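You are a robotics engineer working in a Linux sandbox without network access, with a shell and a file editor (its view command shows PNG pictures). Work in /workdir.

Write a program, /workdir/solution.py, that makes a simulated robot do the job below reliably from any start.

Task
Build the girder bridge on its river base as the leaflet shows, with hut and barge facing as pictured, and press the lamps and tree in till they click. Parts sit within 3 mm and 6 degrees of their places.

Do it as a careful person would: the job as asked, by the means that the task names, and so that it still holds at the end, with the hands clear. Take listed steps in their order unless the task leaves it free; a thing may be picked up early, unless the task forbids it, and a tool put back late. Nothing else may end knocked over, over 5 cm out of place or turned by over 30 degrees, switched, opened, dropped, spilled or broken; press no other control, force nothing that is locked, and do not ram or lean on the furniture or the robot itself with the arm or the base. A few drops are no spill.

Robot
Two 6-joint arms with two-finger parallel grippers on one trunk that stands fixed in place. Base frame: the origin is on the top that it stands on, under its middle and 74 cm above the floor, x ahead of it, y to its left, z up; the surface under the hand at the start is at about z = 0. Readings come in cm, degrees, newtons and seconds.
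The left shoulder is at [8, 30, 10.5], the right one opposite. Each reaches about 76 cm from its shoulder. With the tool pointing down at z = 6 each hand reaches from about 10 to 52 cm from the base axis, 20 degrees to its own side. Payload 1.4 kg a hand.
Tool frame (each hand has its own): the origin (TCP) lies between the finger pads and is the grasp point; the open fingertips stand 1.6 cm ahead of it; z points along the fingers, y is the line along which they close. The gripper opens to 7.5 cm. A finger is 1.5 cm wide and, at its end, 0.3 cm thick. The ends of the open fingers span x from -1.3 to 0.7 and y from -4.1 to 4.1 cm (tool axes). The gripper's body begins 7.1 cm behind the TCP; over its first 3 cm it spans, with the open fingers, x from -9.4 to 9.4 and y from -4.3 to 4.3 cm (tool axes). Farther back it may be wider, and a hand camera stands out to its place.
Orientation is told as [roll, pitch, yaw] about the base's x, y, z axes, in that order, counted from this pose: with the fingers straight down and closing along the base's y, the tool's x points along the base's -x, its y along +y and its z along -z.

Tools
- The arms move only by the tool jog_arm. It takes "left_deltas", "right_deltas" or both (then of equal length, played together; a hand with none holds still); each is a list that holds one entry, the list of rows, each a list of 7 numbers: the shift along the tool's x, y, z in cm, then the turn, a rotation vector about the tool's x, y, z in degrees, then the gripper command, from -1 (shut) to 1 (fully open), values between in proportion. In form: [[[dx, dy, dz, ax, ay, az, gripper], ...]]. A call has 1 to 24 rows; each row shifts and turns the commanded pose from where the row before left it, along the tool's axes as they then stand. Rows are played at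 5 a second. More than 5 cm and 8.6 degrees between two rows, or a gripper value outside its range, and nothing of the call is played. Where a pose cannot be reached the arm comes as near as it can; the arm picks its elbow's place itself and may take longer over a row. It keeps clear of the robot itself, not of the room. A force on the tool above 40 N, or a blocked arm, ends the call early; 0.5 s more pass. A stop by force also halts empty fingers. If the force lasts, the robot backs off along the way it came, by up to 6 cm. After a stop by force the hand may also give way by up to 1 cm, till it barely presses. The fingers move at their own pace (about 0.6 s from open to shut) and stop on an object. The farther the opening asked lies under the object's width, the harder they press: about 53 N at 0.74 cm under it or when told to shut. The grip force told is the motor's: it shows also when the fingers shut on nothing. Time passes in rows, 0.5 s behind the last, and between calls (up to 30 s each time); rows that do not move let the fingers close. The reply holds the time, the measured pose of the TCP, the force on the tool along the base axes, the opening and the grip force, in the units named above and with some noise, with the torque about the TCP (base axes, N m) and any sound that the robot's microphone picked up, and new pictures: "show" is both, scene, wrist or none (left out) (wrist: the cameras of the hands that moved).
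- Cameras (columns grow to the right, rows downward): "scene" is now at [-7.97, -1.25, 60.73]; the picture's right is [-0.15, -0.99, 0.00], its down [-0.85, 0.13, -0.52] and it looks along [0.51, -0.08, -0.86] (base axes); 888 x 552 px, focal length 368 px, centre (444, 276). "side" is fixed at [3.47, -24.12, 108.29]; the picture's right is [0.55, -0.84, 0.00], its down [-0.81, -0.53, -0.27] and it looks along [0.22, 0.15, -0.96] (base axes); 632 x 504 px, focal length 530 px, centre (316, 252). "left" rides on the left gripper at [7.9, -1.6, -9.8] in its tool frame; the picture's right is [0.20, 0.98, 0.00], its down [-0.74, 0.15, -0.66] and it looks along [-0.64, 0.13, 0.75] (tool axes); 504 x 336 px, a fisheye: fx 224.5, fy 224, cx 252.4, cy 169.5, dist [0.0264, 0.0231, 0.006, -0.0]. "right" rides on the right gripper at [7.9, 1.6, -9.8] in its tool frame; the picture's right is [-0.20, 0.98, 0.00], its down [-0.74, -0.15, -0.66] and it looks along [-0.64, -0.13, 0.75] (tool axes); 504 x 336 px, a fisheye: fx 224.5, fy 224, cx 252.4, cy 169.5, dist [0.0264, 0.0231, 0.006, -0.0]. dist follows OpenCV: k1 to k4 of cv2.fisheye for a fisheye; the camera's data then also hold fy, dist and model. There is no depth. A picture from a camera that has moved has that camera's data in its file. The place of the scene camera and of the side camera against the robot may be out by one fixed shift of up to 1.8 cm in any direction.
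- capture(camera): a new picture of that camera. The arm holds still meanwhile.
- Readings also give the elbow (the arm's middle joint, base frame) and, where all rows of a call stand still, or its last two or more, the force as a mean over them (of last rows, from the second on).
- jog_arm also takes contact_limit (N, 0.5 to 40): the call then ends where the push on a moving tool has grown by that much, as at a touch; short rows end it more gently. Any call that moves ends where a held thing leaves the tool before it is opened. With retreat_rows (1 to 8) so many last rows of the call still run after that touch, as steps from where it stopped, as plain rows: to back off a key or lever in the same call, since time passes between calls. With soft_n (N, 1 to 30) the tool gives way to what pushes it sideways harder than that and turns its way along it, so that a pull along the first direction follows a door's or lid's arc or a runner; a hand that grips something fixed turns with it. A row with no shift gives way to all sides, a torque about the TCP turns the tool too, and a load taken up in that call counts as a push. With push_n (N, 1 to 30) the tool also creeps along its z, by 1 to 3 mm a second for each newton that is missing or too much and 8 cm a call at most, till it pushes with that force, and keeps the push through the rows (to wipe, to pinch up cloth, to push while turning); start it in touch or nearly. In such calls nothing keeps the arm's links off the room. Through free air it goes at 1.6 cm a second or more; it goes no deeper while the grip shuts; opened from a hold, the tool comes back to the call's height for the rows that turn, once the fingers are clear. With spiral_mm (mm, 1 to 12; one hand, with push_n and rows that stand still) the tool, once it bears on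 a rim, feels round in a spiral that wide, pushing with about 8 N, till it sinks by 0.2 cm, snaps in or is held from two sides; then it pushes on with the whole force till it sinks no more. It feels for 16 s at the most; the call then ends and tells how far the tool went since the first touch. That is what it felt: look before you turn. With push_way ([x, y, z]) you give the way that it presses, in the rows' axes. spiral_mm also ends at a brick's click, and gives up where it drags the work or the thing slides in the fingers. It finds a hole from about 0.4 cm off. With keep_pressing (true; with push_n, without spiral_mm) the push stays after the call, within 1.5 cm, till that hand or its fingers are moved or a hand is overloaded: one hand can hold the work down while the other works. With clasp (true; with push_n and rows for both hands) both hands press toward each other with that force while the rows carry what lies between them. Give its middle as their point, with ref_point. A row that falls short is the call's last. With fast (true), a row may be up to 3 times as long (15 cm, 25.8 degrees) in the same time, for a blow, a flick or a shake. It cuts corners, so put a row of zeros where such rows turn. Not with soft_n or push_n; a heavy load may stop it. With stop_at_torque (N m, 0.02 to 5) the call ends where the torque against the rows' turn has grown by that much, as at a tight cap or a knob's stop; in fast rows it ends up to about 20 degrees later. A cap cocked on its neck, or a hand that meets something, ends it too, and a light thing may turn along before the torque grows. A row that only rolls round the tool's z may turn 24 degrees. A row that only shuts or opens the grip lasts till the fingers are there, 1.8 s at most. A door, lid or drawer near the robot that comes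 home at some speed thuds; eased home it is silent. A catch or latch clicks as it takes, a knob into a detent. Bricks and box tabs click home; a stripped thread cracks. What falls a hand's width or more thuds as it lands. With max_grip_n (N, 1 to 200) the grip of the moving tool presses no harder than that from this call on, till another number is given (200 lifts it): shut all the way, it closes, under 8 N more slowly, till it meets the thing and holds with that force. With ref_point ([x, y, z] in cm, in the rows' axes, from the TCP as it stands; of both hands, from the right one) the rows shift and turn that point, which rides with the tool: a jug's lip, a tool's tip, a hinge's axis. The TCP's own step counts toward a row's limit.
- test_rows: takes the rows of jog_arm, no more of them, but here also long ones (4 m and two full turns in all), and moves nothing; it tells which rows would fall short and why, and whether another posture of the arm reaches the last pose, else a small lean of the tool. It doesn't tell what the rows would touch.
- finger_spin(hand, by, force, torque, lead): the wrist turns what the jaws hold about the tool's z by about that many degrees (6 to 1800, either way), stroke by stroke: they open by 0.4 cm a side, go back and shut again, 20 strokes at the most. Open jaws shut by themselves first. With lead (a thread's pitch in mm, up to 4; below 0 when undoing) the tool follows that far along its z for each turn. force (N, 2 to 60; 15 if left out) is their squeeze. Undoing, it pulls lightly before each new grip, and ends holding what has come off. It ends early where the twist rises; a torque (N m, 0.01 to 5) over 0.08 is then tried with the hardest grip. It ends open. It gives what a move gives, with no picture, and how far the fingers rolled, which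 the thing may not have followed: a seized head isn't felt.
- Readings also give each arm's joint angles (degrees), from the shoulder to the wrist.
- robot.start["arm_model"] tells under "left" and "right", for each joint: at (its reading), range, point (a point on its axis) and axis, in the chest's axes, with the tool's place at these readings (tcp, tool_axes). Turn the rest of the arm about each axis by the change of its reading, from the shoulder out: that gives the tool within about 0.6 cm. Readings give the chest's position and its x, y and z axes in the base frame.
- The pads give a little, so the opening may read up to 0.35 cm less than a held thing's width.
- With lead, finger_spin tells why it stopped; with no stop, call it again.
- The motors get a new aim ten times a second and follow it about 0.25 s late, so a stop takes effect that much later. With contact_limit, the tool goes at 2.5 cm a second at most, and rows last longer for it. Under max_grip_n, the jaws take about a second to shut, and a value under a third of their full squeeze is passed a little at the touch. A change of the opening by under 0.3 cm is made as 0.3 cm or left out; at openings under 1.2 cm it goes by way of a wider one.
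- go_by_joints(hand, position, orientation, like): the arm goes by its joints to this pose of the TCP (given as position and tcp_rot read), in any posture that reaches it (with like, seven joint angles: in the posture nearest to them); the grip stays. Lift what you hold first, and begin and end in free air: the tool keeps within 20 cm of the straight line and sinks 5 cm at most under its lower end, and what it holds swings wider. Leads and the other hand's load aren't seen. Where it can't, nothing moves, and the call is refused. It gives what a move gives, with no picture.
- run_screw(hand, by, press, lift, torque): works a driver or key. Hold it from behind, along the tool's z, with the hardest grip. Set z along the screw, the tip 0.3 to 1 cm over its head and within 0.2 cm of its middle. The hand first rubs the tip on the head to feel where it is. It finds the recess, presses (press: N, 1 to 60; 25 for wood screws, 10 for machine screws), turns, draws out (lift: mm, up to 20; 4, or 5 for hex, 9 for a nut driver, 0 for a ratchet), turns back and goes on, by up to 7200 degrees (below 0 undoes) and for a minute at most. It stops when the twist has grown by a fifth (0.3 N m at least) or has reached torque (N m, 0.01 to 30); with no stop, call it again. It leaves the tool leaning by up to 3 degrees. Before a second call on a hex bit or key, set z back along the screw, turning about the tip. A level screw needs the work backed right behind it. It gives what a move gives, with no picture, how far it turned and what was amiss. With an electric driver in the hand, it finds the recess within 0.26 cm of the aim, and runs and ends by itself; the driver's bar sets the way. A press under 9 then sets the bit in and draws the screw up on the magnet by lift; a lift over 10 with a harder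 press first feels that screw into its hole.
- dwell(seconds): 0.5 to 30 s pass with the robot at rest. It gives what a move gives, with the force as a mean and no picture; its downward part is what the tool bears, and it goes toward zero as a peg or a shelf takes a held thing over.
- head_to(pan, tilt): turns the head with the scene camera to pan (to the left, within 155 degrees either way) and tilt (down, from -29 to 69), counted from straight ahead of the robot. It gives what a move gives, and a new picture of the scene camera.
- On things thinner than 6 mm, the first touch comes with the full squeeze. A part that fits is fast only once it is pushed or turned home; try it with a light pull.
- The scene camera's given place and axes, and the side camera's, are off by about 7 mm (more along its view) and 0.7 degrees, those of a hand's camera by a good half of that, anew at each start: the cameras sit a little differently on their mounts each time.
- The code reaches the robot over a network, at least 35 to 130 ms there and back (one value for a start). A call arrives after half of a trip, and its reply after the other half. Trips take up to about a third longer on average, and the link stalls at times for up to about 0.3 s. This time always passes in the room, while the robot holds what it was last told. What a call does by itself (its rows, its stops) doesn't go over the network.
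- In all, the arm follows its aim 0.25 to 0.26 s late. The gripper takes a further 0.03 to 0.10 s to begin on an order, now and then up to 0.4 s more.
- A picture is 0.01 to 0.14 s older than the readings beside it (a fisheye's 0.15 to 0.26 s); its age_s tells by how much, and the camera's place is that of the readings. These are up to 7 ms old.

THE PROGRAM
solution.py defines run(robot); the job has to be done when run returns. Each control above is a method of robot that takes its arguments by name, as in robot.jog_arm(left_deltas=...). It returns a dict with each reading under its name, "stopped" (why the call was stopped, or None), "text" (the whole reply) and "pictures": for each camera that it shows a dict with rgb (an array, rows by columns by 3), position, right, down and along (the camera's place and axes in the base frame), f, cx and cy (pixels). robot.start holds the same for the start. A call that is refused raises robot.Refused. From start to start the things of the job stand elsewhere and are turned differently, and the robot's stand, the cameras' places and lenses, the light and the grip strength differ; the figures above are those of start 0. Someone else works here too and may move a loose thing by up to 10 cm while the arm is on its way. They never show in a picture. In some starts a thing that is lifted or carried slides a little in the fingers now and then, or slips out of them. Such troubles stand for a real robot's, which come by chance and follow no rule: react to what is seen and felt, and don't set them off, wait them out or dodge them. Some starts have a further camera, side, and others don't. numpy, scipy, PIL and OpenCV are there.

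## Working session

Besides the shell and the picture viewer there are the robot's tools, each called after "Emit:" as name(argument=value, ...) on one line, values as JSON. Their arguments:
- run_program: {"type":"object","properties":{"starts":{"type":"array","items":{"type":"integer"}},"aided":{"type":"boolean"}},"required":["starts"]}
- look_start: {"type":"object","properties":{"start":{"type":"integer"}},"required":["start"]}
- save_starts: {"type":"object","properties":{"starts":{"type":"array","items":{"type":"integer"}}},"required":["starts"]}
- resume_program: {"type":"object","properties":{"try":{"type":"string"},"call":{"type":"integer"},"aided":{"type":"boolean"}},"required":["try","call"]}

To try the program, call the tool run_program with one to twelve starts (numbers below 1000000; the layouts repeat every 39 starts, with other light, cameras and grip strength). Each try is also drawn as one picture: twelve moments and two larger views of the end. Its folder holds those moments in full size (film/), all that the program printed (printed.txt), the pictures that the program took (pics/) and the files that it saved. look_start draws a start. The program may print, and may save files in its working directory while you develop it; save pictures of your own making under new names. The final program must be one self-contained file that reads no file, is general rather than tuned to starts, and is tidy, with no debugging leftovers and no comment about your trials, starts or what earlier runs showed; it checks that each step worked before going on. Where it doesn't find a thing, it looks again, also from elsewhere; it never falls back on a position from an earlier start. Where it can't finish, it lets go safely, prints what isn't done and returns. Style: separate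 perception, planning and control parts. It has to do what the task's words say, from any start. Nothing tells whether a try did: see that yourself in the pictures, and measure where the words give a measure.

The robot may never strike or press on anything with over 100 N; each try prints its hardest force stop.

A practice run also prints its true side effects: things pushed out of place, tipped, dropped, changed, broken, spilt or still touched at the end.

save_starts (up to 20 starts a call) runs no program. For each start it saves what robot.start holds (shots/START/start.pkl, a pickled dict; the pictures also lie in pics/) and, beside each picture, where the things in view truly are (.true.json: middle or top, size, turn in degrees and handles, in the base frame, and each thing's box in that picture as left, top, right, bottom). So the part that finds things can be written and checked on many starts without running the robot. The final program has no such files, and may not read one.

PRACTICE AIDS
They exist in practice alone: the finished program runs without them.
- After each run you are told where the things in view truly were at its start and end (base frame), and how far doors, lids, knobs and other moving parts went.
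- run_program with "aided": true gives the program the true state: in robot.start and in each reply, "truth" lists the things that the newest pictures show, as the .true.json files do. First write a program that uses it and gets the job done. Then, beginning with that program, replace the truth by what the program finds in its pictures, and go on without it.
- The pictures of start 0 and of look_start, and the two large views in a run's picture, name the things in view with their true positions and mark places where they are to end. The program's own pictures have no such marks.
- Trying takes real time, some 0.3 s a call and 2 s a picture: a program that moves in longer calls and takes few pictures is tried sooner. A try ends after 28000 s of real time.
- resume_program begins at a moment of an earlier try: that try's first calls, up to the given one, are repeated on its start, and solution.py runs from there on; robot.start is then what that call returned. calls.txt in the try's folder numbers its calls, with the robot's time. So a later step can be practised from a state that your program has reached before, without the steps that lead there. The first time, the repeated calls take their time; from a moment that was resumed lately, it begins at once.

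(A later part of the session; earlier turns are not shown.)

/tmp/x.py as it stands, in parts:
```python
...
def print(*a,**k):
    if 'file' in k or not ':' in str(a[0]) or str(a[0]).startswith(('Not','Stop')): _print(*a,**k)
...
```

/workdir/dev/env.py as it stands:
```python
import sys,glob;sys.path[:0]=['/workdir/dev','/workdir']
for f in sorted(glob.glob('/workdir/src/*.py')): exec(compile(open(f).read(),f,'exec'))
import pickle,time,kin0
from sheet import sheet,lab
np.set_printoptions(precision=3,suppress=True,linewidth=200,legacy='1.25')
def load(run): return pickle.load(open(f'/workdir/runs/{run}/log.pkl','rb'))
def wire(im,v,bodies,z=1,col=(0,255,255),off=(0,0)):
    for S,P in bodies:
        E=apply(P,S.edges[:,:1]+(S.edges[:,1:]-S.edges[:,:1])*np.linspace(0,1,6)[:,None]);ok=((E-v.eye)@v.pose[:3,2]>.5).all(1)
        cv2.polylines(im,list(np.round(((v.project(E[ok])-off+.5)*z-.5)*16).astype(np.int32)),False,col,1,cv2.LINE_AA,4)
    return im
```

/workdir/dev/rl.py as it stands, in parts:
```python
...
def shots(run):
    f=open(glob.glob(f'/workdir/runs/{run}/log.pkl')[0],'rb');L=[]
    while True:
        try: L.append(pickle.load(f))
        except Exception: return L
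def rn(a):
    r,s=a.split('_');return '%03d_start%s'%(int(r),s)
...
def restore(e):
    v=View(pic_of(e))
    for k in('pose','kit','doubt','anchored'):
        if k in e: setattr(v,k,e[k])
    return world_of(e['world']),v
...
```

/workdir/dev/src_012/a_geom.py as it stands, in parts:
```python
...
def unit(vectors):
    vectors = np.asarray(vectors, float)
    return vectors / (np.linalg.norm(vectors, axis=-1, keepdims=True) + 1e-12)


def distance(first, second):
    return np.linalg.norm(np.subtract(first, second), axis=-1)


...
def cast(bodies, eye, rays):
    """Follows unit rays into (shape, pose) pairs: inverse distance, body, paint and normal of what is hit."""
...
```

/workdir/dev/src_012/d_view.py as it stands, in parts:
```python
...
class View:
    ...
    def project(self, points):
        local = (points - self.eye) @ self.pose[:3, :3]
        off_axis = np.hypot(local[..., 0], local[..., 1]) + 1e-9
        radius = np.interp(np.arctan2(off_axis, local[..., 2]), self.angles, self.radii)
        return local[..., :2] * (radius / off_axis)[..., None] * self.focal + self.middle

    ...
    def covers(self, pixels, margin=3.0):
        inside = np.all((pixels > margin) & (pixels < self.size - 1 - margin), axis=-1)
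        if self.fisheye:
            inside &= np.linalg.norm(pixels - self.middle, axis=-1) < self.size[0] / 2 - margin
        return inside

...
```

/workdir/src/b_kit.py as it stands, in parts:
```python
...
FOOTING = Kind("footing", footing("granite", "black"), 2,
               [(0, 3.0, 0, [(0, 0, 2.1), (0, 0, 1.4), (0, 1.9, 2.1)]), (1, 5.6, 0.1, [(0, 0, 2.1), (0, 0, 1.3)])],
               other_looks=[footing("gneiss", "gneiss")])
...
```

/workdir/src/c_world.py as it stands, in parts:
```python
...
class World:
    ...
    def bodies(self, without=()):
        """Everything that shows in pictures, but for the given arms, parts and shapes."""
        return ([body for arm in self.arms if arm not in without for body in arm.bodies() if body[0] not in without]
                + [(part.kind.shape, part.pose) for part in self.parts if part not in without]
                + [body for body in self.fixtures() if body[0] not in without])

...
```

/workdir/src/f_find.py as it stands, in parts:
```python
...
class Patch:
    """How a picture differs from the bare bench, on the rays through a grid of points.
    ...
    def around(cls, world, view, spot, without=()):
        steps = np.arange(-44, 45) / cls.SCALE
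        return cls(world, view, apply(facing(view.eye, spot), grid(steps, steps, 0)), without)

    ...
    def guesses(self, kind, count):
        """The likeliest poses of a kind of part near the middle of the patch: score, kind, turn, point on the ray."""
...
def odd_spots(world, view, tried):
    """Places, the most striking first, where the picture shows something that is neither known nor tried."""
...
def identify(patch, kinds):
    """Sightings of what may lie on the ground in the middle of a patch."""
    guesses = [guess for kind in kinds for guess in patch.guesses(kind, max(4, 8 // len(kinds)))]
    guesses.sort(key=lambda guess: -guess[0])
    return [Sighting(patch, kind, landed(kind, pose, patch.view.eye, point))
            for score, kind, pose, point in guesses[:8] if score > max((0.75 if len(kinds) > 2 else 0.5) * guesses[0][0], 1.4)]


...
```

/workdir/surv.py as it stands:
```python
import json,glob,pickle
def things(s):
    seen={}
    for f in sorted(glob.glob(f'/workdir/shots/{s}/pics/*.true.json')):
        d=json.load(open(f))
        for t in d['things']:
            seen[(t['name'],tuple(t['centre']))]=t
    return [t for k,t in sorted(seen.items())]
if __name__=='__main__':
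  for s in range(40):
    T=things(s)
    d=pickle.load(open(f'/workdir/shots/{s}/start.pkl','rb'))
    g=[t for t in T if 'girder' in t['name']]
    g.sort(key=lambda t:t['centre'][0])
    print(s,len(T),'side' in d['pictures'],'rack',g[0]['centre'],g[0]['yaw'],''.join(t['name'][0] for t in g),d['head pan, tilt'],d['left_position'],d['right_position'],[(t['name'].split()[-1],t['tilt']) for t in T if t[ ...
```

```bash
cd /workdir; ls runs | tail -14; d=$(ls -d runs/*014*145* ); ls $d | head; awk '/^PLAN/{exit} {print}' $d/log.txt | grep -E "FOUND|APPRAISE|picture|SETBACK" | cut -c1-120 | head -150
```

```text
012_start92
012_start99
013_start50
013_start56
013_start57
013_start83
013_start92
013_start99
014_start139
014_start141
014_start142
014_start144
014_start145
014_start147
calls.txt
end.pkl
film
film.png
log.pkl
log.txt
pics
printed.txt
solution.py
    picture 0 None cpu 1
    picture 1 left cpu 2
    picture 2 left cpu 3
    picture 3 left cpu 4
    picture 4 right cpu 4
    picture 5 right cpu 5
    picture 6 right cpu 5
    picture 7 None cpu 6
  FOUND straight girder [-16.3  35.2   2.4] t1 q0.69
  FOUND bowed girder [-12.5  35.3   3. ] t1 q0.59
  FOUND straight girder [-8.7 35.2  2.4] t1 q0.62
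  FOUND straight girder [-4.9 35.2  2.4] t1 q0.64
  FOUND bowed girder [-1.1 35.2  3. ] t1 q0.63
  FOUND straight girder [ 2.7 35.2  2.4] t1 q0.69
  FOUND deck [-15.3  -0.    1.6] t1 q0.69
  FOUND deck [-13.7 -20.2   1.6] t1 q0.74
  FOUND abutment [-14.  -32.8   5.3] t0 q0.64
  FOUND barge [16.4 32.6  1.5] t1 q0.64
  FOUND pier [ -3.1 -34.1   3.8] t1 q0.70
  FOUND abutment [-29.2 -21.8   4.4] t0 q0.66
  FOUND footing [ 14.2 -38.7   1.3] t1 q0.79
  FOUND deck [-20.5  16.1   1.7] t1 q0.53
  FOUND lamp [-13.2  25.3   2.3] t92 q0.29
  FOUND hut [-20.6   8.4   3. ] t1 q0.46
  FOUND pier [  3.5 -41.9   3.8] t1 q0.75
  FOUND footing [ 25.  -22.4   1.5] t91 q0.52
  FOUND footing [ 16.3 -22.4   2.8] t90 q0.65
    picture 8 right cpu 35
  APPRAISE 1 pie -> pier [ -3.3 -34.1   3.7] t2 trust 0.71 lead 1.58
  APPRAISE 1 pie -> pier [  3.4 -41.9   3.7] t1 trust 0.75 lead 109.40
  APPRAISE 1 foo -> footing [ 14.1 -38.6   1.1] t0 trust 0.86 lead 178.14
    picture 9 right cpu 41
  APPRAISE 1 dec -> deck [-13.7 -20.2   1.6] t0 trust 0.80 lead 1.60
    picture 10 left cpu 43
  APPRAISE 1 str -> straight girder [-16.2  35.3   2.3] t4 trust 0.80 lead 1.77
  APPRAISE 1 lam -> lamp [-15.9  25.5   4.7] t1 trust 0.65 lead 1.77
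  APPRAISE 1 bow -> bowed girder [-12.4  35.3   3. ] t3 trust 0.72 lead 1.48
    picture 11 left cpu 45
  APPRAISE 1 str -> straight girder [-4.7 35.3  2.3] t3 trust 0.71 lead 1.78
  APPRAISE 1 bow -> bowed girder [-1.  35.3  3. ] t2 trust 0.74 lead 1.97
  APPRAISE 1 str -> straight girder [ 3.  35.3  2.3] t5 trust 0.79 lead 1.73
    picture 12 left cpu 47
  APPRAISE 1 hut -> hut [-20.7   8.3   3. ] t3 trust 0.66 lead 1.04
  APPRAISE 1 dec -> deck [-15.3  -0.1   1.7] t1 trust 0.66 lead 1.89
  APPRAISE 1 dec -> deck [-20.5  16.1   1.6] t1 trust 0.67 lead 2.79
    picture 13 left cpu 49
  APPRAISE 1 abu -> abutment [-29.3 -21.7   4.5] t0 trust 0.66 lead 1.90
    picture 14 left cpu 50
  APPRAISE 1 foo -> footing [ 19.  -22.4   2.8] t84 trust 0.58 lead 2.36
    picture 15 right cpu 52
  APPRAISE 2 foo -> footing [ 18.9 -22.4   2.9] t84 trust 0.37 lead 1.08
    picture 16 left cpu 53
  APPRAISE 1 bar -> barge [16.4 32.7  1.6] t1 trust 0.59 lead 2.39
    picture 17 left cpu 54
  APPRAISE 1 abu -> abutment [-13.9 -32.8   5.2] t0 trust 0.66 lead 1.97
    picture 18 left cpu 55
  APPRAISE 1 str -> straight girder [-8.7 35.3  2.4] t2 trust 0.76 lead 1.69
    picture 19 left cpu 56
  APPRAISE 1 foo -> footing [ 25.3 -22.6   1.5] t89 trust 0.31 lead 1.06
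    picture 20 right cpu 57
  APPRAISE 2 hut -> hut [-20.7   8.3   3. ] t3 trust 0.62 lead 1.33
    picture 21 left cpu 58
  FOUND tree [-14.1  46.8   4.2] t0 q0.72
    picture 22 left cpu 66
  APPRAISE 1 tre -> tree [-14.   46.8   4.2] t1 trust 0.76 lead 2.51
    picture 23 right cpu 66
  FOUND lamp [-11.   25.6   4.7] t0 q0.67
  FOUND footing [-29.3   3.7   1.5] t92 q0.31
  FOUND footing [-20.1  21.5   2.4] t167 q0.34
    picture 24 left cpu 71
  APPRAISE 1 lam -> lamp [-10.9  25.4   4.7] t1 trust 0.67 lead 2.05
  APPRAISE 1 foo -> footing [-18.9  21.2   2.5] t163 trust 0.18 lead 2.24
    picture 25 left cpu 73
  APPRAISE 2 foo -> footing [-22.5  20.8   1.5] t89 trust 0.31 lead 1.07
  APPRAISE 1 foo -> footing [-28.7   7.7   1.5] t90 trust 0.31 lead 1.01
    picture 26 right cpu 74
  APPRAISE 2 foo -> footing [-31.1   4.8   1.5] t85 trust 0.32 lead 1.21
    picture 27 None cpu 75
  FOUND footing [-21.  -18.4   2.4] t92 q0.34
  FOUND footing [-21.  -13.    2.4] t91 q0.39
  FOUND footing [-21.  -24.6   2.4] t93 q0.35
  FOUND footing [-21.1  -1.3   2.4] t89 q0.41
  FOUND footing [-21.   -7.5   2.4] t92 q0.42
  FOUND footing [-11.5   3.1   2.4] t92 q0.38
  FOUND footing [-24.6   8.1   2.8] t87 q0.30
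    picture 28 right cpu 87
  APPRAISE 1 foo -> footing [-24.9 -23.2   1.5] t88 trust 0.27 lead 1.11
  APPRAISE 1 foo -> footing [-20.5  -7.6   2.4] t91 trust 0.21 lead 3.62
  APPRAISE 1 foo -> footing [-20.5  -1.2   2.4] t90 trust 0.26 lead 9.21
    picture 29 right cpu 88
  APPRAISE 2 foo -> footing [-20.5  -1.2   2.3] t90 trust 0.22 lead 14.16
  APPRAISE 1 foo -> footing [-10.7  -0.1   2.4] t98 trust 0.27 lead 1.15
  APPRAISE 1 foo -> footing [-22.  -13.3   2.7] t80 trust 0.30 lead 2.77
  APPRAISE 1 foo -> footing [-24.2 -21.2   2.9] t87 trust 0.34 lead 1.18
    picture 30 right cpu 90
  APPRAISE 2 foo -> footing [-22.  -13.5   3. ] t80 trust 0.23 lead 4.01
    picture 31 right cpu 91
  APPRAISE 2 foo -> footing [-12.    0.3   2.3] t97 trust 0.20 lead 5.93
    picture 32 right cpu 92
  APPRAISE 2 foo -> footing [-26.5 -24.3   1.3] t87 trust 0.41 lead 1.91
    picture 33 right cpu 93
  APPRAISE 3 foo -> footing [-24.5 -24.5   1.5] t89 trust 0.32 lead 1.11
    picture 34 right cpu 95
  APPRAISE 2 foo -> footing [-25.5 -24.8   1.4] t88 trust 0.36 lead 1.72
    picture 35 right cpu 96
  APPRAISE 1 foo -> footing [-22.6   7.5   2.9] t89 trust 0.33 lead 1.10
    picture 36 right cpu 97
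  APPRAISE 2 foo -> footing [-25.6   6.6   1.4] t87 trust 0.24 lead 1.01
    picture 37 None cpu 98
  FOUND footing [-22.6   7.3   2.8] t91 q0.32
    picture 38 right cpu 112
  APPRAISE 1 foo -> footing [-23.7   8.1   2.8] t90 trust 0.33 lead 1.11
    picture 39 right cpu 113
  APPRAISE 2 foo -> footing [-23.8   7.8   2.8] t92 trust 0.29 lead 1.07
    picture 40 right cpu 114
  FOUND footing [ 19.7 -41.5   2.8] t88 q0.67
  FOUND footing [ 13.9 -20.8   1.5] t92 q0.34
    picture 41 right cpu 118
  APPRAISE 1 foo -> footing [ 17.9 -39.8   1.3] t165 trust 0.32 lead 1.27
    picture 42 right cpu 119
  APPRAISE 1 foo -> footing [ 18.9 -21.5   1.5] t91 trust 0.24 lead 1.26
    picture 43 left cpu 119
    picture 44 left cpu 128
  FOUND footing [11.1 35.7  1.4] t94 q0.43
  FOUND footing [-2.9 31.6  4.5] t90 q0.33
    picture 45 left cpu 133
  APPRAISE 1 foo -> footing [12.6 38.5  1.5] t93 trust 0.21 lead 1.19
    picture 46 left cpu 133
  APPRAISE 1 foo -> footing [-1.6 35.2  3.2] t90 trust 0.20 lead 1.02
    picture 47 right cpu 134
    picture 48 left cpu 139
    picture 49 left cpu 143
  FOUND footing [-11.5  49.2   1.5] t89 q0.28
    picture 50 left cpu 147
  APPRAISE 1 foo -> footing [-11.5  47.4   2.8] t96 trust 0.33 lead 1.20
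    picture 51 left cpu 148
    picture 52 right cpu 152
  FOUND footing [-21.4   0.1   2.3] t85 q0.31
  FOUND footing [-37.5 -23.9   2.8] t89 q0.34
    picture 53 right cpu 156
  APPRAISE 1 foo -> footing [-36.3 -26.9   1.5] t90 trust 0.33 lead 1.10
    picture 54 right cpu 157
  APPRAISE 1 foo -> footing [-23.8   4.6   1.6] t90 trust 0.36 lead 1.59
    picture 55 right cpu 158
  APPRAISE 2 foo -> footing [-24.2   6.8   1.6] t91 trust 0.28 lead 1.27
    picture 56 right cpu 159
  FOUND footing [ 31.  -13.5   1.4] t180 q0.32
  FOUND footing [ 31.1 -18.6   1.3] t178 q0.32
    picture 57 right cpu 166
  APPRAISE 1 foo -> footing [ 31.  -15.4   1.3] t163 trust 0.39 lead 1.20
```

```bash
cd /workdir; d=runs/014_start145; awk '/^PLAN/{exit} {print}' $d/log.txt | grep -E "FOUND|APPRAISE|picture|SETBACK" | cut -c1-120 | tail -n +151 | tail -22; grep -E "^PLAN.*footing" $d/log.txt; for s in 139 141 142 144 147; do echo $s $(awk '/^PLAN/{exit} /picture/{n++} END{print n}' runs/014_start$s/log.txt) $(grep -m1 ^PLAN runs/014_start$s/log.txt | sed 's/.*t=//'); done;  for d in runs/012*; do echo $d $(awk '/^PLAN/{exit} /picture/{n++} END{print n}' $d/log.txt) $(grep -m1 ^PLAN $d/log.txt | sed 's/.*t=//'); done
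```

```text
  APPRAISE 1 foo -> footing [ 30.9 -15.1   1.4] t1 trust 0.33 lead 1.31
    picture 68 right cpu 180
  APPRAISE 2 foo -> footing [ 30.9 -14.7   1.4] t2 trust 0.28 lead 1.02
    picture 69 left cpu 181
  FOUND footing [7.  3.8 4.2] t89 q0.30
  FOUND footing [ 4.  34.4  4.5] t92 q0.40
  FOUND footing [26.4 18.9  2.9] t94 q0.44
    picture 70 left cpu 190
  APPRAISE 1 foo -> footing [28.9 16.3  1.6] t91 trust 0.30 lead 1.24
    picture 71 left cpu 191
  APPRAISE 1 foo -> footing [ 0.7 33.8  3.2] t87 trust 0.22 lead 6.79
    picture 72 left cpu 191
  APPRAISE 1 foo -> footing [7.7 4.  4.2] t90 trust 0.00 lead 0.00
    picture 73 right cpu 192
  FOUND footing [-22.6 -10.3   2.1] t171 q0.38
    picture 74 right cpu 193
  APPRAISE 1 foo -> footing [-22.4 -10.6   2.1] t171 trust 0.09 lead 0.65
    picture 75 right cpu 194
  FOUND footing [-12.  -43.5   1.9] t14 q0.82
  FOUND footing [-17.  -17.8   2.2] t179 q0.33
    picture 76 right cpu 205
  APPRAISE 1 foo -> footing [-12.  -43.5   2.1] t16 trust 0.67 lead 4.98
PLAN left footing footing [-12.  -43.5   2.1] t16 6.3 l(t33 w3.0) l(t40 w3.0) t=695
PLAN right footing footing [ 14.1 -38.6   1.1] t0 6.8 r(t20 w5.6) r(t20 w5.6) l(t0 w5.6) l(t0 w5.6) t=755
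139 48 485
141 17 196
142 23 236
144 33 295
147 26 284
runs/012_start42 28 275
runs/012_start46 25 234
runs/012_start48 15 150
runs/012_start50 27 247
runs/012_start57 22 186
runs/012_start80 27 242
runs/012_start83 51 442
runs/012_start88 22 208
runs/012_start92 21 209
runs/012_start99 48 395
```

```bash
cd /workdir; cat src/f_find.py
```

```text
def tones(rgb):
    """Colours as lightness and two tints, on a scale on which brighter or tinted light is a mere offset."""
    return (np.log(np.maximum(rgb, 0) + 40) @ (View.OPPONENT.T * (1, 1.6, 1.6))).astype(np.float32)


def detail(image):
    """A picture in tones without its finest grain and most of its slow changes of lightness, which may be shadows."""
    fine, coarse = (cv2.GaussianBlur(image, (size, size), 0, borderType=cv2.BORDER_CONSTANT) for size in (3, 13))
    return fine - coarse * np.float32([0.75, 0, 0])


def grid(rows, columns, depth):
    return np.stack(np.broadcast_arrays(rows[:, None], columns, depth), axis=-1).astype(float)


def find_kit(view):
    """The kit's rough pose in the frame of the view's pose, from the colours of river, banks and board; or None."""
    plan, above = grid(np.arange(-20, 10), np.arange(-30, 31), BASE_TOP), 900 * UP
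    _, _, paint, normal = cast(BENCH[:3], above, unit(plan - above).reshape(-1, 3))
    wanted = tones(shade(paint, normal[:, 2])).reshape(plan.shape) * np.float32([0.2, 1, 1])
    ground, matches = grid(np.arange(-30, 110), np.arange(-110, 111), BASE_TOP), []
    for yaw in np.arange(-60, 61, 2) * DEG:
        seen = tones(view.sample(view.project(apply(turn(2, yaw), ground)), 1.0)) * np.float32([0.2, 1, 1])
        _, score, _, (column, row) = cv2.minMaxLoc(cv2.matchTemplate(seen, wanted, cv2.TM_CCOEFF_NORMED))
        matches.append((score, turn(2, yaw) @ shift(*ground[row, column] - plan[0, 0])))
    score, pose = max(matches, key=lambda match: match[0])
    return pose if score > 0.5 else None


class Patch:
    """How a picture differs from the bare bench, on the rays through a grid of points.

    Only rays that end on plainly coloured ground count; weight is zero for the others.
    """

    SCALE, PLAY = 3.5, 10

    def __init__(self, world, view, points, without=()):
        bodies, pixels = world.bodies(without), view.project(points)
        self.view, self.points, self.bodies = view, points, bodies
        _, owner, paint, normal = cast(bodies, view.eye, unit(points - view.eye).reshape(-1, 3))
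        ground = np.array([shape in (TABLE, BOARD, BASE, RACKS) for shape, _ in bodies] + [False])[owner]
        paint = np.where(ground & (normal[:, 2] > 0.9), paint, 0).reshape(points.shape[:2]).astype(np.uint8)
        even = cv2.morphologyEx(paint, cv2.MORPH_GRADIENT, np.ones((3, 3))) == 0
        self.weight = (even & (paint > 0) & view.covers(pixels)).astype(np.float32)
        spacing = np.median(np.linalg.norm(np.diff(pixels, axis=1), axis=2))
        excess = tones(view.sample(pixels, 0.35 * spacing))
        for number in np.unique(paint[self.weight > 0]):
            nominal = tones(COLOURS[number, 0])
            excess[paint == number] -= np.median([*excess[(paint == number) & (self.weight > 0)], *[nominal] * 9], axis=0)
        self.excess = detail(excess * self.weight[..., None]) * self.weight[..., None]
        self.ground = COLOURS[np.where(paint > 0, paint, PAINT["table"]), 0]

    @classmethod
    def around(cls, world, view, spot, without=()):
        steps = np.arange(-44, 45) / cls.SCALE
        return cls(world, view, apply(facing(view.eye, spot), grid(steps, steps, 0)), without)

    def likeness(self, shape, pose):
        """How much of what the patch shows a shape in this pose accounts for, and how closely (up to 1)."""
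        image = portrait(shape, pose, self.view.eye, self.points)
        wanted, outline = pattern(image, self.ground), cv2.dilate(image[..., 3], np.ones((7, 7)))
        size = math.sqrt(np.vdot(np.sum(wanted ** 2, axis=2), 0.6 * self.weight + 0.4) + 1)
        amount = np.vdot(wanted, self.excess) / size
        seen = np.vdot(np.sum(self.excess ** 2, axis=2), outline)
        return amount, amount / math.sqrt(max(seen, 0.3 * size ** 2))

    def guesses(self, kind, count):
        """The likeliest poses of a kind of part near the middle of the patch: score, kind, turn, point on the ray."""
        middle = len(self.points) // 2
        sight = self.points[middle, middle] - self.view.eye
        elevation = round(math.asin(-unit(sight)[2]) / DEG / 10) * 10 * DEG
        poses, images = gallery(kind, elevation, 27 if np.linalg.norm(sight) < 50 else 75)
        ground = self.ground[middle - 8:middle + 9, middle - 8:middle + 9].mean(axis=(0, 1))
        wanted = unit([pattern(image.astype(np.float32), ground).ravel() for image in images]).astype(np.float32)
        stride = 2 if kind.shape.radius > 5 else 1
        half = images.shape[1] // 2 + stride * self.PLAY
        crop = self.excess[middle - half:middle + half + 1, middle - half:middle + half + 1]
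        windows = np.lib.stride_tricks.sliding_window_view(crop, (*images.shape[1:3], 3))[::stride, ::stride]
        scores = wanted @ windows.reshape(-1, wanted.shape[1]).T
        rows, columns = middle + stride * (np.array(np.unravel_index(scores.argmax(axis=1), windows.shape[:2])) - self.PLAY)
        return [(scores[n].max(), kind, turn(2, math.atan2(sight[1], sight[0])) @ poses[n], self.points[rows[n], columns[n]])
                for n in distinct(kind, poses, np.argsort(-scores.max(axis=1))[:30])[:count]]


def distinct(kind, poses, order):
    """Those of the numbered poses that are not turned much like one that comes before them."""
    ranked = poses[order]
    alike = angle_between((ranked[:, None] @ kind.symmetries)[:, None], ranked[:, None]).min(axis=2) < 20 * DEG
    return order[~np.tril(alike, -1).any(axis=1)]


def facing(eye, spot):
    """A frame at the spot that looks away from the eye, with x down and y level."""
    sight = unit(spot - eye)
    return shift(*spot) @ turn(2, math.atan2(sight[1], sight[0])) @ turn(1, math.acos(sight[2]))


def portrait(shape, pose, eye, points):
    """A part's colour, times the share of each pixel that it covers, and that share."""
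    fine = cv2.resize(points, None, fx=2, fy=2)
    _, owner, paint, normal = cast([(shape, pose)], eye, unit(fine - eye).reshape(-1, 3))
    image = np.column_stack([shade(paint, normal[:, 2]), np.ones(len(paint))]) * (owner == 0)[:, None]
    return cv2.resize(image.reshape(*fine.shape[:2], 4).astype(np.float32), points.shape[1::-1])


def pattern(image, ground):
    """What a portrait would add to a patch with this ground."""
    return detail(tones(image[..., :3] + (1 - image[..., 3:]) * ground) - tones(ground))


@functools.lru_cache(50)
def gallery(kind, elevation, remoteness):
    """Portraits of a kind of part in all its resting poses, seen along x from above."""
    half = int(kind.shape.radius * Patch.SCALE) + 3
    steps, eye = np.arange(-half, half + 1) / Patch.SCALE, apply(turn(1, elevation), (-remoteness, 0, 0))
    points, poses = apply(facing(eye, np.zeros(3)), grid(steps, steps, 0)), []
    for rest in kind.rests:
        turns = len(kind.symmetries) if abs(rest[2, 2]) > 0.99 else 1
        poses += list(turn(2, np.arange(0, 360 / turns, 15) * DEG) @ frame(rest[:3, :3]) @ shift(*-kind.shape.centre))
    images = [portrait(look, pose, eye, points) for look in kind.looks for pose in poses]
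    return np.array(poses * len(kind.looks)), np.array(images, np.float16)


def landed(kind, pose, eye, point):
    """The resting pose of a part that is turned like this and whose centre lies on the ray through a point."""
    for height in (BASE_TOP, BOARD_TOP, 0):
        rise = height + apply(pose, kind.shape.centre)[2] - apply(pose, kind.shape.points)[:, 2].min()
        centre = eye + (point - eye) * (rise - eye[2]) / (point[2] - eye[2])
        if ground_height(*centre[:2]) >= height:
            break
    pose = kind.settled(shift(*centre - apply(pose, kind.shape.centre)) @ pose)
    centre = apply(pose, kind.shape.centre)
    return shift(*eye + (point - eye) * (centre[2] - eye[2]) / (point[2] - eye[2]) - centre) @ pose


def odd_spots(world, view, tried):
    """Places, the most striking first, where the picture shows something that is neither known nor tried."""
    rows, columns = np.arange(TABLE.low[0] + 2, TABLE.high[0] - 1, 0.4), np.arange(CABLES_Y - 10, TABLE.high[1], 0.4)
    patch = Patch(world, view, grid(rows, columns, 1.5))
    oddness = np.minimum(np.linalg.norm(patch.excess, axis=2), 0.4) ** 2
    for spot in tried:
        oddness[distance(patch.points, spot) < 2.4] = 0
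    strength = cv2.GaussianBlur(oddness, (0, 0), 4.5)
    peaks = (strength == cv2.dilate(strength, np.ones((11, 11)))) & (strength > 0.008)
    return patch.points[peaks][np.argsort(-strength[peaks])]


def door_agreement(patch, pose):
    """1, or less if the hut's long wall that faces the camera shows a door where this pose has none, or the reverse."""
    eye = apply(inverse(pose), patch.view.eye)
    wall = pose if eye[1] < 0 else pose @ turn(2, math.pi)
    points = apply(wall, [(x, -1.25, z) for x, z in ((-0.75, 1.4), (-0.75, 1.9), (0.2, 1.35), (0.9, 1.3))])
    rays, pixels = points - patch.view.eye, patch.view.project(points)
    clear = cast(patch.bodies + [(HUT.shape, pose)], patch.view.eye, unit(rays))[0] * np.linalg.norm(rays, axis=1) < 1
    if abs(unit(eye)[1]) < 0.35 or np.linalg.norm(eye) > 36 or not np.all(clear & patch.view.covers(pixels)):
        return 1.0
    door, planks = patch.view.sample(pixels[None]).reshape(2, -1).mean(axis=1)
    return np.interp(door / (planks + 1), (0.5, 0.85), (1, 0.7) if eye[1] < 0 else (0.7, 1))


class Sighting:
    """A guess at a resting part, fitted to a picture. trust is how true it looks, score how much it explains."""

    def __init__(self, patch, kind, guess, freedom=1.0):
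        doubt = carried(doubt_of((0.35, 0.35, 0.15), (3.5, 3.5, 6)), shift(*apply(guess, kind.shape.centre)), guess)
        fit = fit_part(kind, guess, doubt * freedom ** 2, patch.view, patch.bodies, most=160)
        amount, likeness = max(patch.likeness(look, fit.pose) for look in kind.looks)
        self.kind, self.pose, self.quality = kind, fit.pose, fit.quality
        on_table = np.all(np.abs(apply(fit.pose, kind.mass_centre) - TABLE.centre)[:2] < (TABLE.high - TABLE.centre)[:2])
        self.trust = fit.quality ** 0.65 * max(likeness, 0) ** 0.35 * min(fit.support / 16, 1) * on_table
        usualness = 1 if guess[2, 2] > 0.8 else 0.92 if guess[2, 2] > -0.8 else 0.8
        self.score = amount * self.trust * fit.support ** 0.2 * usualness
        if kind is HUT:
            self.score *= door_agreement(patch, fit.pose)

    def agrees_with(self, other):
        return self.kind is other.kind and angle_between(self.kind.nearest_twin(self.pose, other.pose), other.pose) < 30 * DEG


def identify(patch, kinds):
    """Sightings of what may lie on the ground in the middle of a patch."""
    guesses = [guess for kind in kinds for guess in patch.guesses(kind, max(4, 8 // len(kinds)))]
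    guesses.sort(key=lambda guess: -guess[0])
    return [Sighting(patch, kind, landed(kind, pose, patch.view.eye, point))
            for score, kind, pose, point in guesses[:8] if score > max((0.75 if len(kinds) > 2 else 0.5) * guesses[0][0], 1.4)]


def discover(world, view, farthest, clutter):
    """Adds to the world, as doubtful parts, whatever in a picture looks like one of the missing ones."""
    def adopt(sightings):
        best = max(sightings, key=lambda sighting: sighting.score, default=None)
        if best and best.trust > 0.37:
            world.parts.append(Part(best.kind, best.pose))
            world.parts[-1].clarity = best.quality

    tried, wanted = list(clutter), world.missing()
    for slot in sorted(RACK_SLOTS + HOLDER_HOLES, key=lambda slot: distance(slot[:3, 3], view.eye)):
        kinds = [kind for kind in wanted if any(slot is other for other in slots_for(kind))]
        if kinds and world.vacant(slot) and distance(slot[:3, 3], view.eye) < farthest:
            patch = Patch.around(world, view, slot[:3, 3])
            adopt(Sighting(patch, kind, slot, 0.4) for kind in kinds)
    wanted = world.missing([part for part in world.doubtful() if part.kind in GIRDERS])
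    while wanted and len(tried) < len(clutter) + 40:
        spot = next((spot for spot in odd_spots(world, view, tried) if distance(spot, view.eye) < farthest
                     and all(distance(spot, other) > 1.5 for other in tried)), None)
        if spot is None:
            break
        tried.append(spot)
        adopt(identify(Patch.around(world, view, spot), wanted))


def visible_share(world, part, view):
    """How much of a part lies in the picture and is not hidden."""
    points = apply(part.pose, skin(part.kind.shape, 2.0))
    clear = cast(world.bodies([part]), view.eye, unit(points - view.eye))[0] * (distance(points, view.eye) - 1.3) < 1
    return np.mean(clear & view.covers(view.project(points), 12))


def appraise(world, part, view):
    """Weighs all that a doubtful part may be, by this close view and the earlier ones, and takes the likeliest.

    Gives how far that is to be trusted, and by what factor it beats anything else.
    """
    part.views.append(view)
    kinds = world.missing()
    phantoms = [other for other in world.doubtful()
                if other.clarity < 0.4 or distance(other.centre[:2], part.centre[:2]) < 3]
    patches = [Patch.around(world, seen, part.centre, phantoms) for seen in part.views]
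    guesses = [(kind, slot) for kind in kinds for slot in slots_for(kind)
               if distance(slot[:2, 3], part.centre[:2]) < 3.5 and world.vacant(slot, [part])]
    guesses += [(part.kind, part.pose)] * (part.kind in kinds)
    sightings = identify(patches[-1], kinds) + [Sighting(patches[-1], *guess) for guess in guesses]
    if not sightings:
        return 0.0, 1.0
    first = max(sightings, key=lambda sighting: sighting.score)
    sightings.append(Sighting(patches[-1], first.kind, first.kind.reversed(first.pose)))
    rivals = []
    for sighting in sorted(sightings, key=lambda sighting: -sighting.score):
        if not any(sighting.agrees_with(rival[0]) for rival in rivals):
            rivals.append([sighting] + [Sighting(patch, sighting.kind, sighting.pose) for patch in patches[:-1]])
    scores = np.array([[sighting.score for sighting in rival] for rival in rivals]).sum(axis=1)
    best = rivals[scores.argmax()]
    clearest = max(best, key=lambda sighting: sighting.trust)
    part.kind, part.pose = clearest.kind, clearest.pose
    return np.mean([sighting.trust for sighting in best]), scores.max() / max(0.1, *np.sort(scores)[:-1], 0)


def audit(world, view):
    """Puts in doubt the loose parts that the head's camera no longer sees where they were."""
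    for part in world.loose():
        if visible_share(world, part, view) > 0.6:
            fit = fit_part(part.kind, part.pose, doubt_of(0.25, 2), view, world.bodies([part]), most=120)
            if fit.quality < min(0.6 * part.clarity, part.clarity - 0.15):
                part.question()
            part.clarity = fit.quality
```

```bash
cd /workdir; cat dev/rl.py; cat dev/rz.py; cd dev; python rl.py 14_145:7 14_145:27 14_145:37 14_145:75
```

```text
"""read run logs"""
from sim0 import *
KN={k.name:k for k in KINDS};SN={s.name:s for s in SEATS}
def shots(run):
    f=open(glob.glob(f'/workdir/runs/{run}/log.pkl')[0],'rb');L=[]
    while True:
        try: L.append(pickle.load(f))
        except Exception: return L
def rn(a):
    r,s=a.split('_');return '%03d_start%s'%(int(r),s)
def world_of(d):
    w=World([Arm(h,a['told_mount']) for h,a in zip(HANDS,d['arms'])]);w.place_robot(d['stand']);w.head=d['head'];w.wary=d['wary']
    for n,P,sure,slack,seat in d['parts']:
        p=Part(KN[n],P);p.sure,p.slack,p.seat=sure,slack,SN.get(seat);w.parts.append(p)
    for a,x in zip(w.arms,d['arms']):
        a.__dict__.update(x);a.load=None if x['load'] is None else w.parts[x['load']]
    return w
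def pic_of(e):
    p=dict(e['pic']);p['rgb']=cv2.imdecode(np.frombuffer(p['rgb'],np.uint8),1);return p
def restore(e):
    v=View(pic_of(e))
    for k in('pose','kit','doubt','anchored'):
        if k in e: setattr(v,k,e[k])
    return world_of(e['world']),v
def dots(im,v,shape,pose,others,z,off,col):
    e=Edges(v,shape,pose,others,1,900)
    if e.count:
        for p in (e.pixels-off+.5)*z-.5: cv2.circle(im,tuple((p*16).astype(int)),11,col,-1,cv2.LINE_AA,4)
def crop(v,c,w,h,z):
    off=np.clip(c-np.array([w/2,h/2]),0,np.maximum(v.size-[w,h],0)).astype(int)
    im=v.rgb[off[1]:off[1]+h,off[0]:off[0]+w,::-1];im=(255*(im/255)**.8).astype(np.uint8);return cv2.resize(im,None,fx=z,fy=z,interpolation=cv2.INTER_CUBIC),off
def draw(e,i):
    w,v=restore(e);f=[x for x in e['fits'] if x[0] in KN];f=max(f,key=lambda x:x[2]) if f else None
    if 'z' in i: z=2.4;im,off=crop(v,v.project(apply(f[1],KN[f[0]].shape.centre)) if f else v.middle,210,140,z)
    else: z=1 if v.fisheye else 1.135;im,off=crop(v,v.middle,*v.size,z)
    if 'p' not in i:
        for p in w.parts:
            if f and p.kind.name==f[0] and p is min([q for q in w.parts if q.kind is p.kind],key=lambda q:distance(q.pose[:3,3],f[1][:3,3])): p.pose=f[1];p.hot=1
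        for p in w.parts: dots(im,v,p.kind.shape,p.pose if hasattr(p,'hot') else v.kit@p.pose,w.bodies([p]),z,off,(0,0,255) if hasattr(p,'hot') else (0,255,255) if p.sure else (255,255,0))
        dots(im,v,LANDMARKS,v.kit,w.bodies([s for s,_ in LANDMARKS.members]),z,off,(255,0,255))
    return lab(im,f"{i} {f[0]} {f[2]:.2f}" if f else str(i))
if __name__=='__main__':
    ims=[]
    for a in sys.argv[1:]:
        r,I=a.split(':');L=shots(rn(r))
        for i in I.split(','): ims.append(draw(L[int(i.strip('pz'))],i))
    big=max(i.shape[1] for i in ims)>600
    sheet([cv2.resize(i,(1008,672) if big else (504,336)) for i in ims],'/workdir/v/a.png',1 if len(ims)==1 else 2 if big or len(ims) in(2,4) else 3)
"""crops around a kit point: rz.py run:x,y,z:i,j ..."""
from rl import *
ims=[]
for a in sys.argv[1:]:
    r,c,I=a.split(':');L=shots(rn(r));c=np.array(eval(c),float)
    for i in I.split(','):
        w,v=restore(L[int(i)]);z=2 if v.fisheye else 3;im,off=crop(v,v.project(c),240//z,200//z,z)
        for p in w.parts:
            if distance(p.centre,c)<9: dots(im,v,p.kind.shape,v.kit@p.pose,w.bodies([p]),z,off,(0,255,255) if p.sure else (255,255,0))
        ims.append(lab(cv2.resize(im,(240,200)),r[3:]+':'+i))
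sheet(ims,'/workdir/v/a.png',min(5,len(ims)))
```

View /workdir/v/a.png

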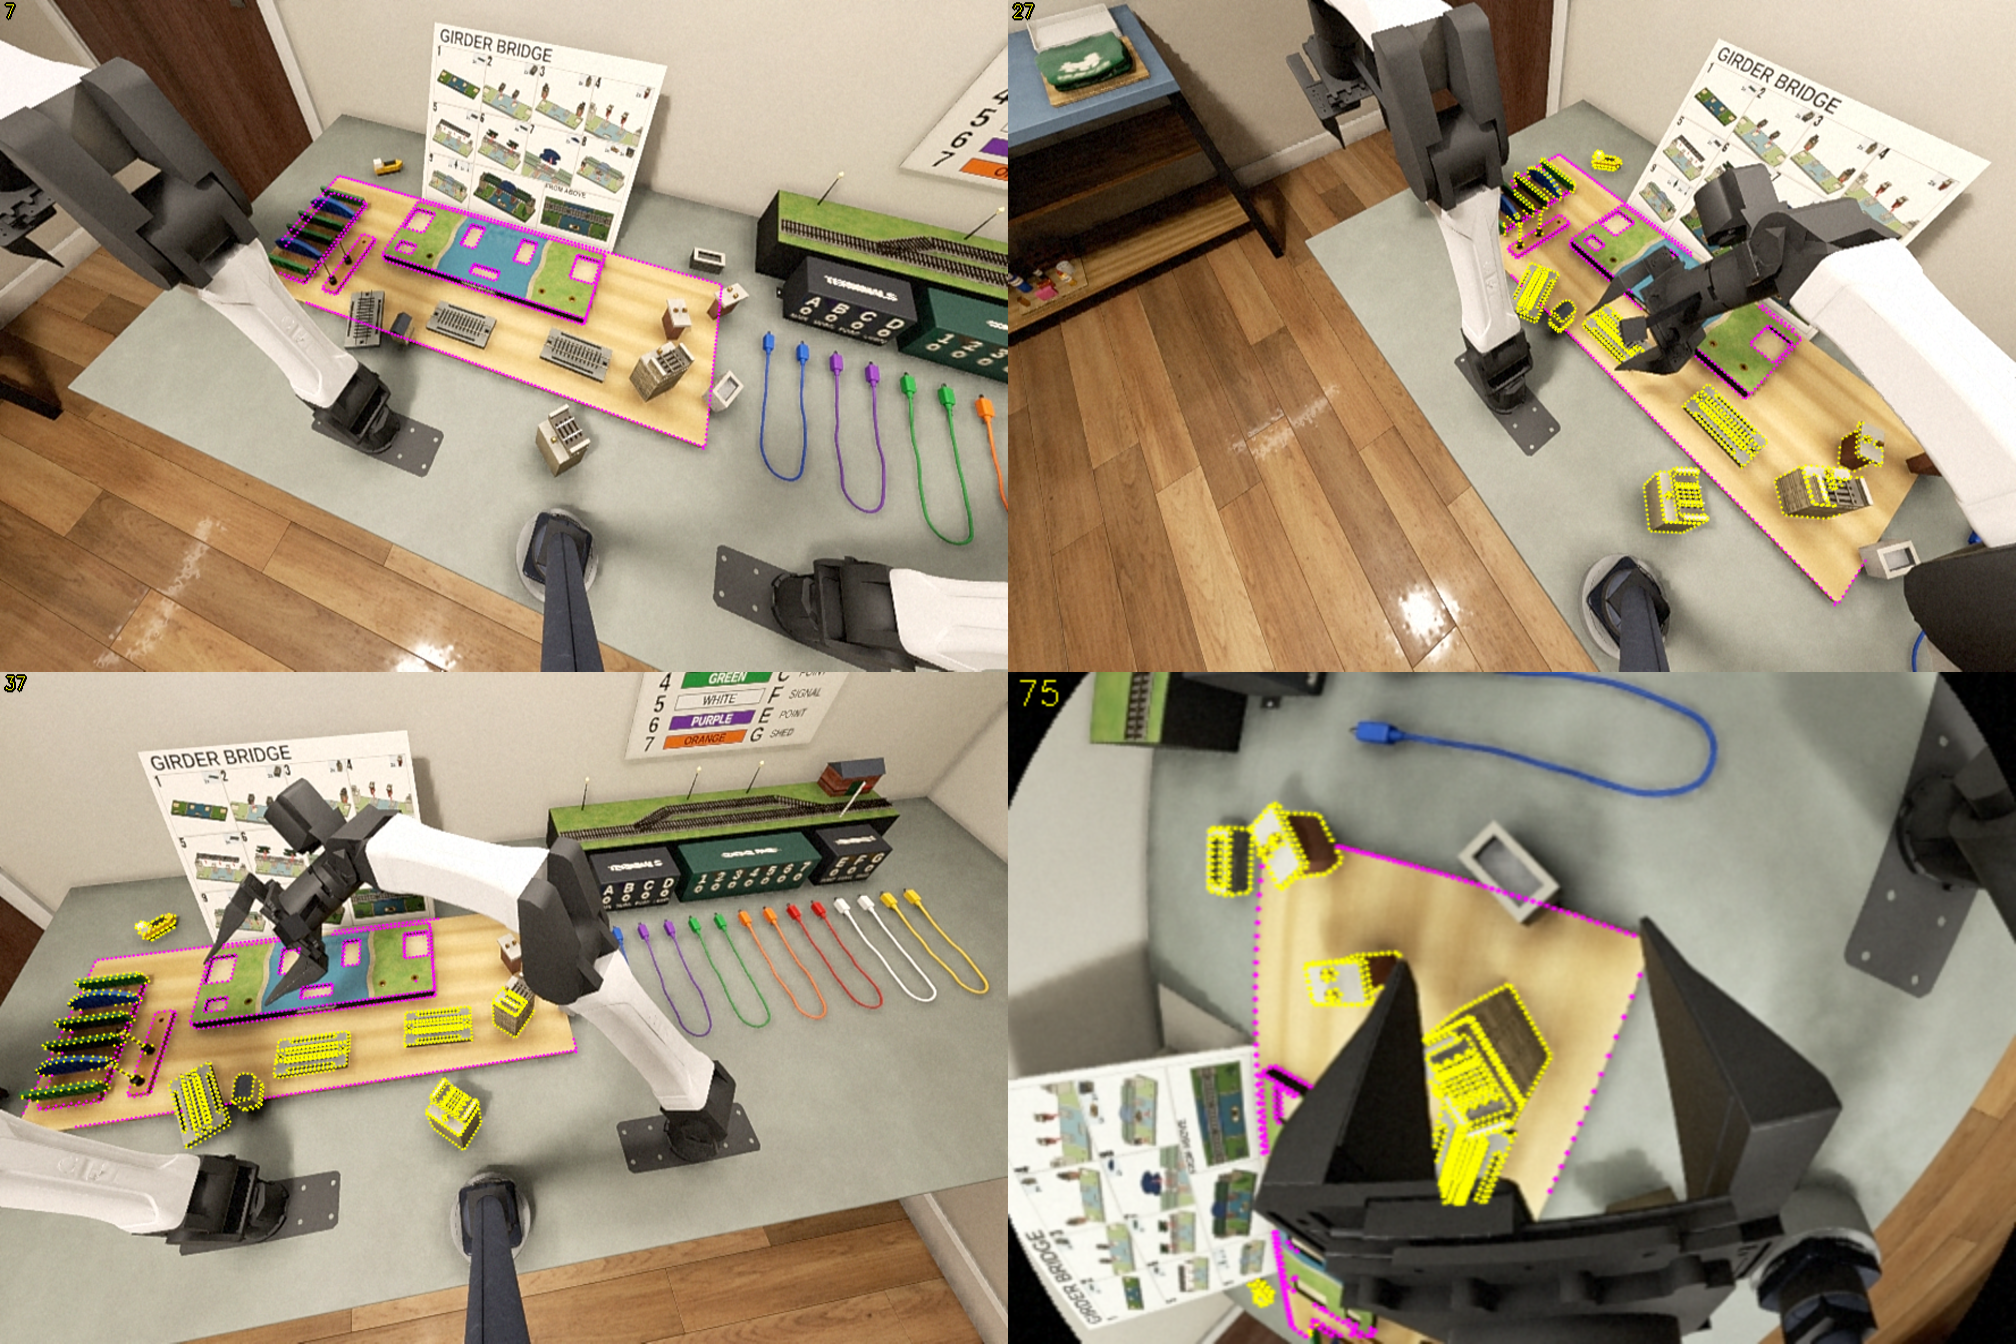

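```bash
cd /workdir/dev; cat sim0.py | head -30; cat > t70.py <<'P'
from rl import *
L=shots(rn('14_145'))
c=np.array([-12,-43.5,1.9])
for i in range(7,76):
    w,v=restore(L[i]);w.parts=[p for p in w.parts if p.sure]
    px=v.project(c)
    if not v.covers(px,20): continue
    vis=cast(w.bodies(),v.eye,unit(c-v.eye)[None])[0]*distance(c,v.eye)<1
    if not vis[0]: continue
    S=odd_spots(w,v,[]);d=distance(S,c) if len(S) else np.array([99])
    p=Patch.around(w,v,c);g=p.guesses(FOOTING,4)
    print(i,L[i]['hand'],'range %.0f'%distance(c,v.eye),'spots',len(S),'nearest %.1f'%d.min(),'rank',d.argmin(),'guess',[round(float(x[0]),2) for x in g],[(round(s.trust,2),round(s.score,1)) for s in identify(p,[FOOTING])])
P
python t70.py
```

```text
"""offline worlds from truth"""
from env import *
import surv
kits=pickle.load(open('/workdir/dev/kits.pkl','rb'))
NAME={'pier footing':FOOTING,'stone abutment':ABUTMENT,'brick pier':PIER,'track deck':DECK,'straight girder':STRAIGHT,'bowed girder':BOWED,'lineside hut':HUT}
MOUNTS={'left':twist([7.864,-1.629,-9.799,-0.599,-0.488,1.304]),'right':twist([7.875,1.64,-9.734,-0.515,-0.633,1.69])}
TILT=[]
def part_(k,P,s):
    p=Part(k,P);p.sure=True;p.slack=s;return p
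def truth_world(s):
    S=inverse(kits[s]['K']);w=World([Arm(h,MOUNTS[h]) for h in HANDS]);w.stand=S;w.wary=False
    for a in w.arms: a.stand=S;a.joints=np.radians([75*a.side,-10,80,70,0,0])
    for t in surv.things(s):
        k=NAME.get(t['name'])
        if k is None or 'girder' in t['name']: continue
        c=apply(S,t['centre']);r=min(k.rests,key=lambda r:abs(math.acos(np.clip(r[2,2],-1,1))-t['tilt']*DEG))
        P=turn(2,t['yaw']*DEG)@r;P[:3,3]+=c-apply(P,k.shape.centre);P=k.settled(P);P=k.settled(shift(*(c-apply(P,k.shape.centre)))@P);TILT.append((s,k.name,t['tilt'],round(math.acos(np.clip(P[2,2],-1,1))/DEG)));w.parts.append(part_(k,P,.2))
    for k,P in zip((STRAIGHT,BOWED,STRAIGHT,STRAIGHT,BOWED,STRAIGHT),RACK_SLOTS): w.parts.append(part_(k,P,.1))
    for P in HOLDER_HOLES[:2]: w.parts.append(part_(LAMP,P,.1))
    return w
def describe(ch):
    return ' '.join('%s%s(t%.0f w%.1f)'%(s.arm.hand[0],'*' if s.in_air else '',math.degrees(math.acos(-s.tool[2,2]*.999999)),s.width) for s in ch if s)
def plan_path(w,arm,goal,gap):
    arm.gap=gap;p=Way(w,arm,goal).shortest(1);return p and np.array([arm.joints,*p])
7 None range 72 spots 32 nearest 2.1 rank 18 guess [1.82, 1.73, 1.68, 1.56] [(0.65, 3.4), (0.38, 0.9), (0.24, 0.5), (0.32, 0.9), (0.24, 0.6), (0.25, 0.7), (0.15, 0.2), (0.2, 0.3)]
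8 right range 26 spots 10 nearest 2.3 rank 4 guess [2.43, 2.31, 2.08, 1.9] [(0.73, 6.5), (0.09, 0.0), (0.18, 0.4), (0.25, 0.7), (0.22, 0.6), (0.16, 0.3), (0.19, 0.5), (0.21, 0.8)]
13 left range 47 spots 14 nearest 1.4 rank 2 guess [3.51, 3.42, 3.35, 3.19] [(0.34, 2.7), (0.31, 2.2), (0.4, 3.6), (0.34, 3.8), (0.32, 2.4), (0.42, 3.7), (0.36, 2.2)]
17 left range 35 spots 14 nearest 5.1 rank 5 guess [3.92, 3.43, 3.4, 3.32] [(0.41, 7.4), (0.36, 5.5), (0.39, 6.2), (0.34, 6.4), (0.41, 5.4), (0.33, 4.3), (0.36, 4.5), (0.35, 4.2)]
28 right range 38 spots 22 nearest 1.8 rank 9 guess [1.81, 1.44, 1.13, 1.13] [(0.55, 2.7), (0.28, 0.4)]
41 right range 36 spots 16 nearest 2.7 rank 2 guess [3.26, 3.0, 2.99, 2.95] [(0.72, 7.4), (0.4, 2.4), (0.32, 2.4), (0.29, 1.4), (0.5, 2.9), (0.33, 1.6), (0.49, 3.4), (0.29, 1.6)]
42 right range 30 spots 12 nearest 0.7 rank 2 guess [2.43, 2.34, 2.14, 1.98] [(0.72, 6.4), (0.21, 0.7), (0.21, 0.6), (0.2, 0.6), (0.27, 1.2), (0.26, 0.7), (0.3, 1.0), (0.16, 0.3)]
53 right range 34 spots 24 nearest 2.5 rank 10 guess [2.23, 2.11, 2.07, 1.93] [(0.65, 4.2), (0.25, 0.7), (0.24, 0.5), (0.25, 0.9), (0.24, 0.8), (0.16, 0.3), (0.24, 0.7), (0.28, 1.2)]
62 left range 25 spots 11 nearest 2.2 rank 7 guess [2.17, 1.67, 1.64, 1.63] [(0.62, 5.3), (0.2, 0.7), (0.36, 1.9), (0.26, 0.8), (0.2, 0.6), (0.2, 0.7), (0.24, 1.0), (0.23, 1.2)]
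64 right range 35 spots 23 nearest 3.6 rank 9 guess [2.36, 2.36, 2.07, 2.07] [(0.38, 1.8), (0.34, 1.6), (0.41, 2.0), (0.36, 1.7), (0.42, 3.1), (0.29, 1.6), (0.32, 1.9), (0.26, 1.4)]
74 right range 33 spots 27 nearest 1.9 rank 18 guess [1.69, 1.09, 1.06, 1.05] [(0.69, 3.5)]
75 right range 27 spots 22 nearest 1.9 rank 2 guess [3.53, 3.44, 3.29, 3.21] [(0.7, 7.7), (0.45, 3.0), (0.36, 2.2), (0.3, 1.2), (0.28, 1.4), (0.24, 1.0), (0.25, 1.2), (0.24, 1.3)]
```

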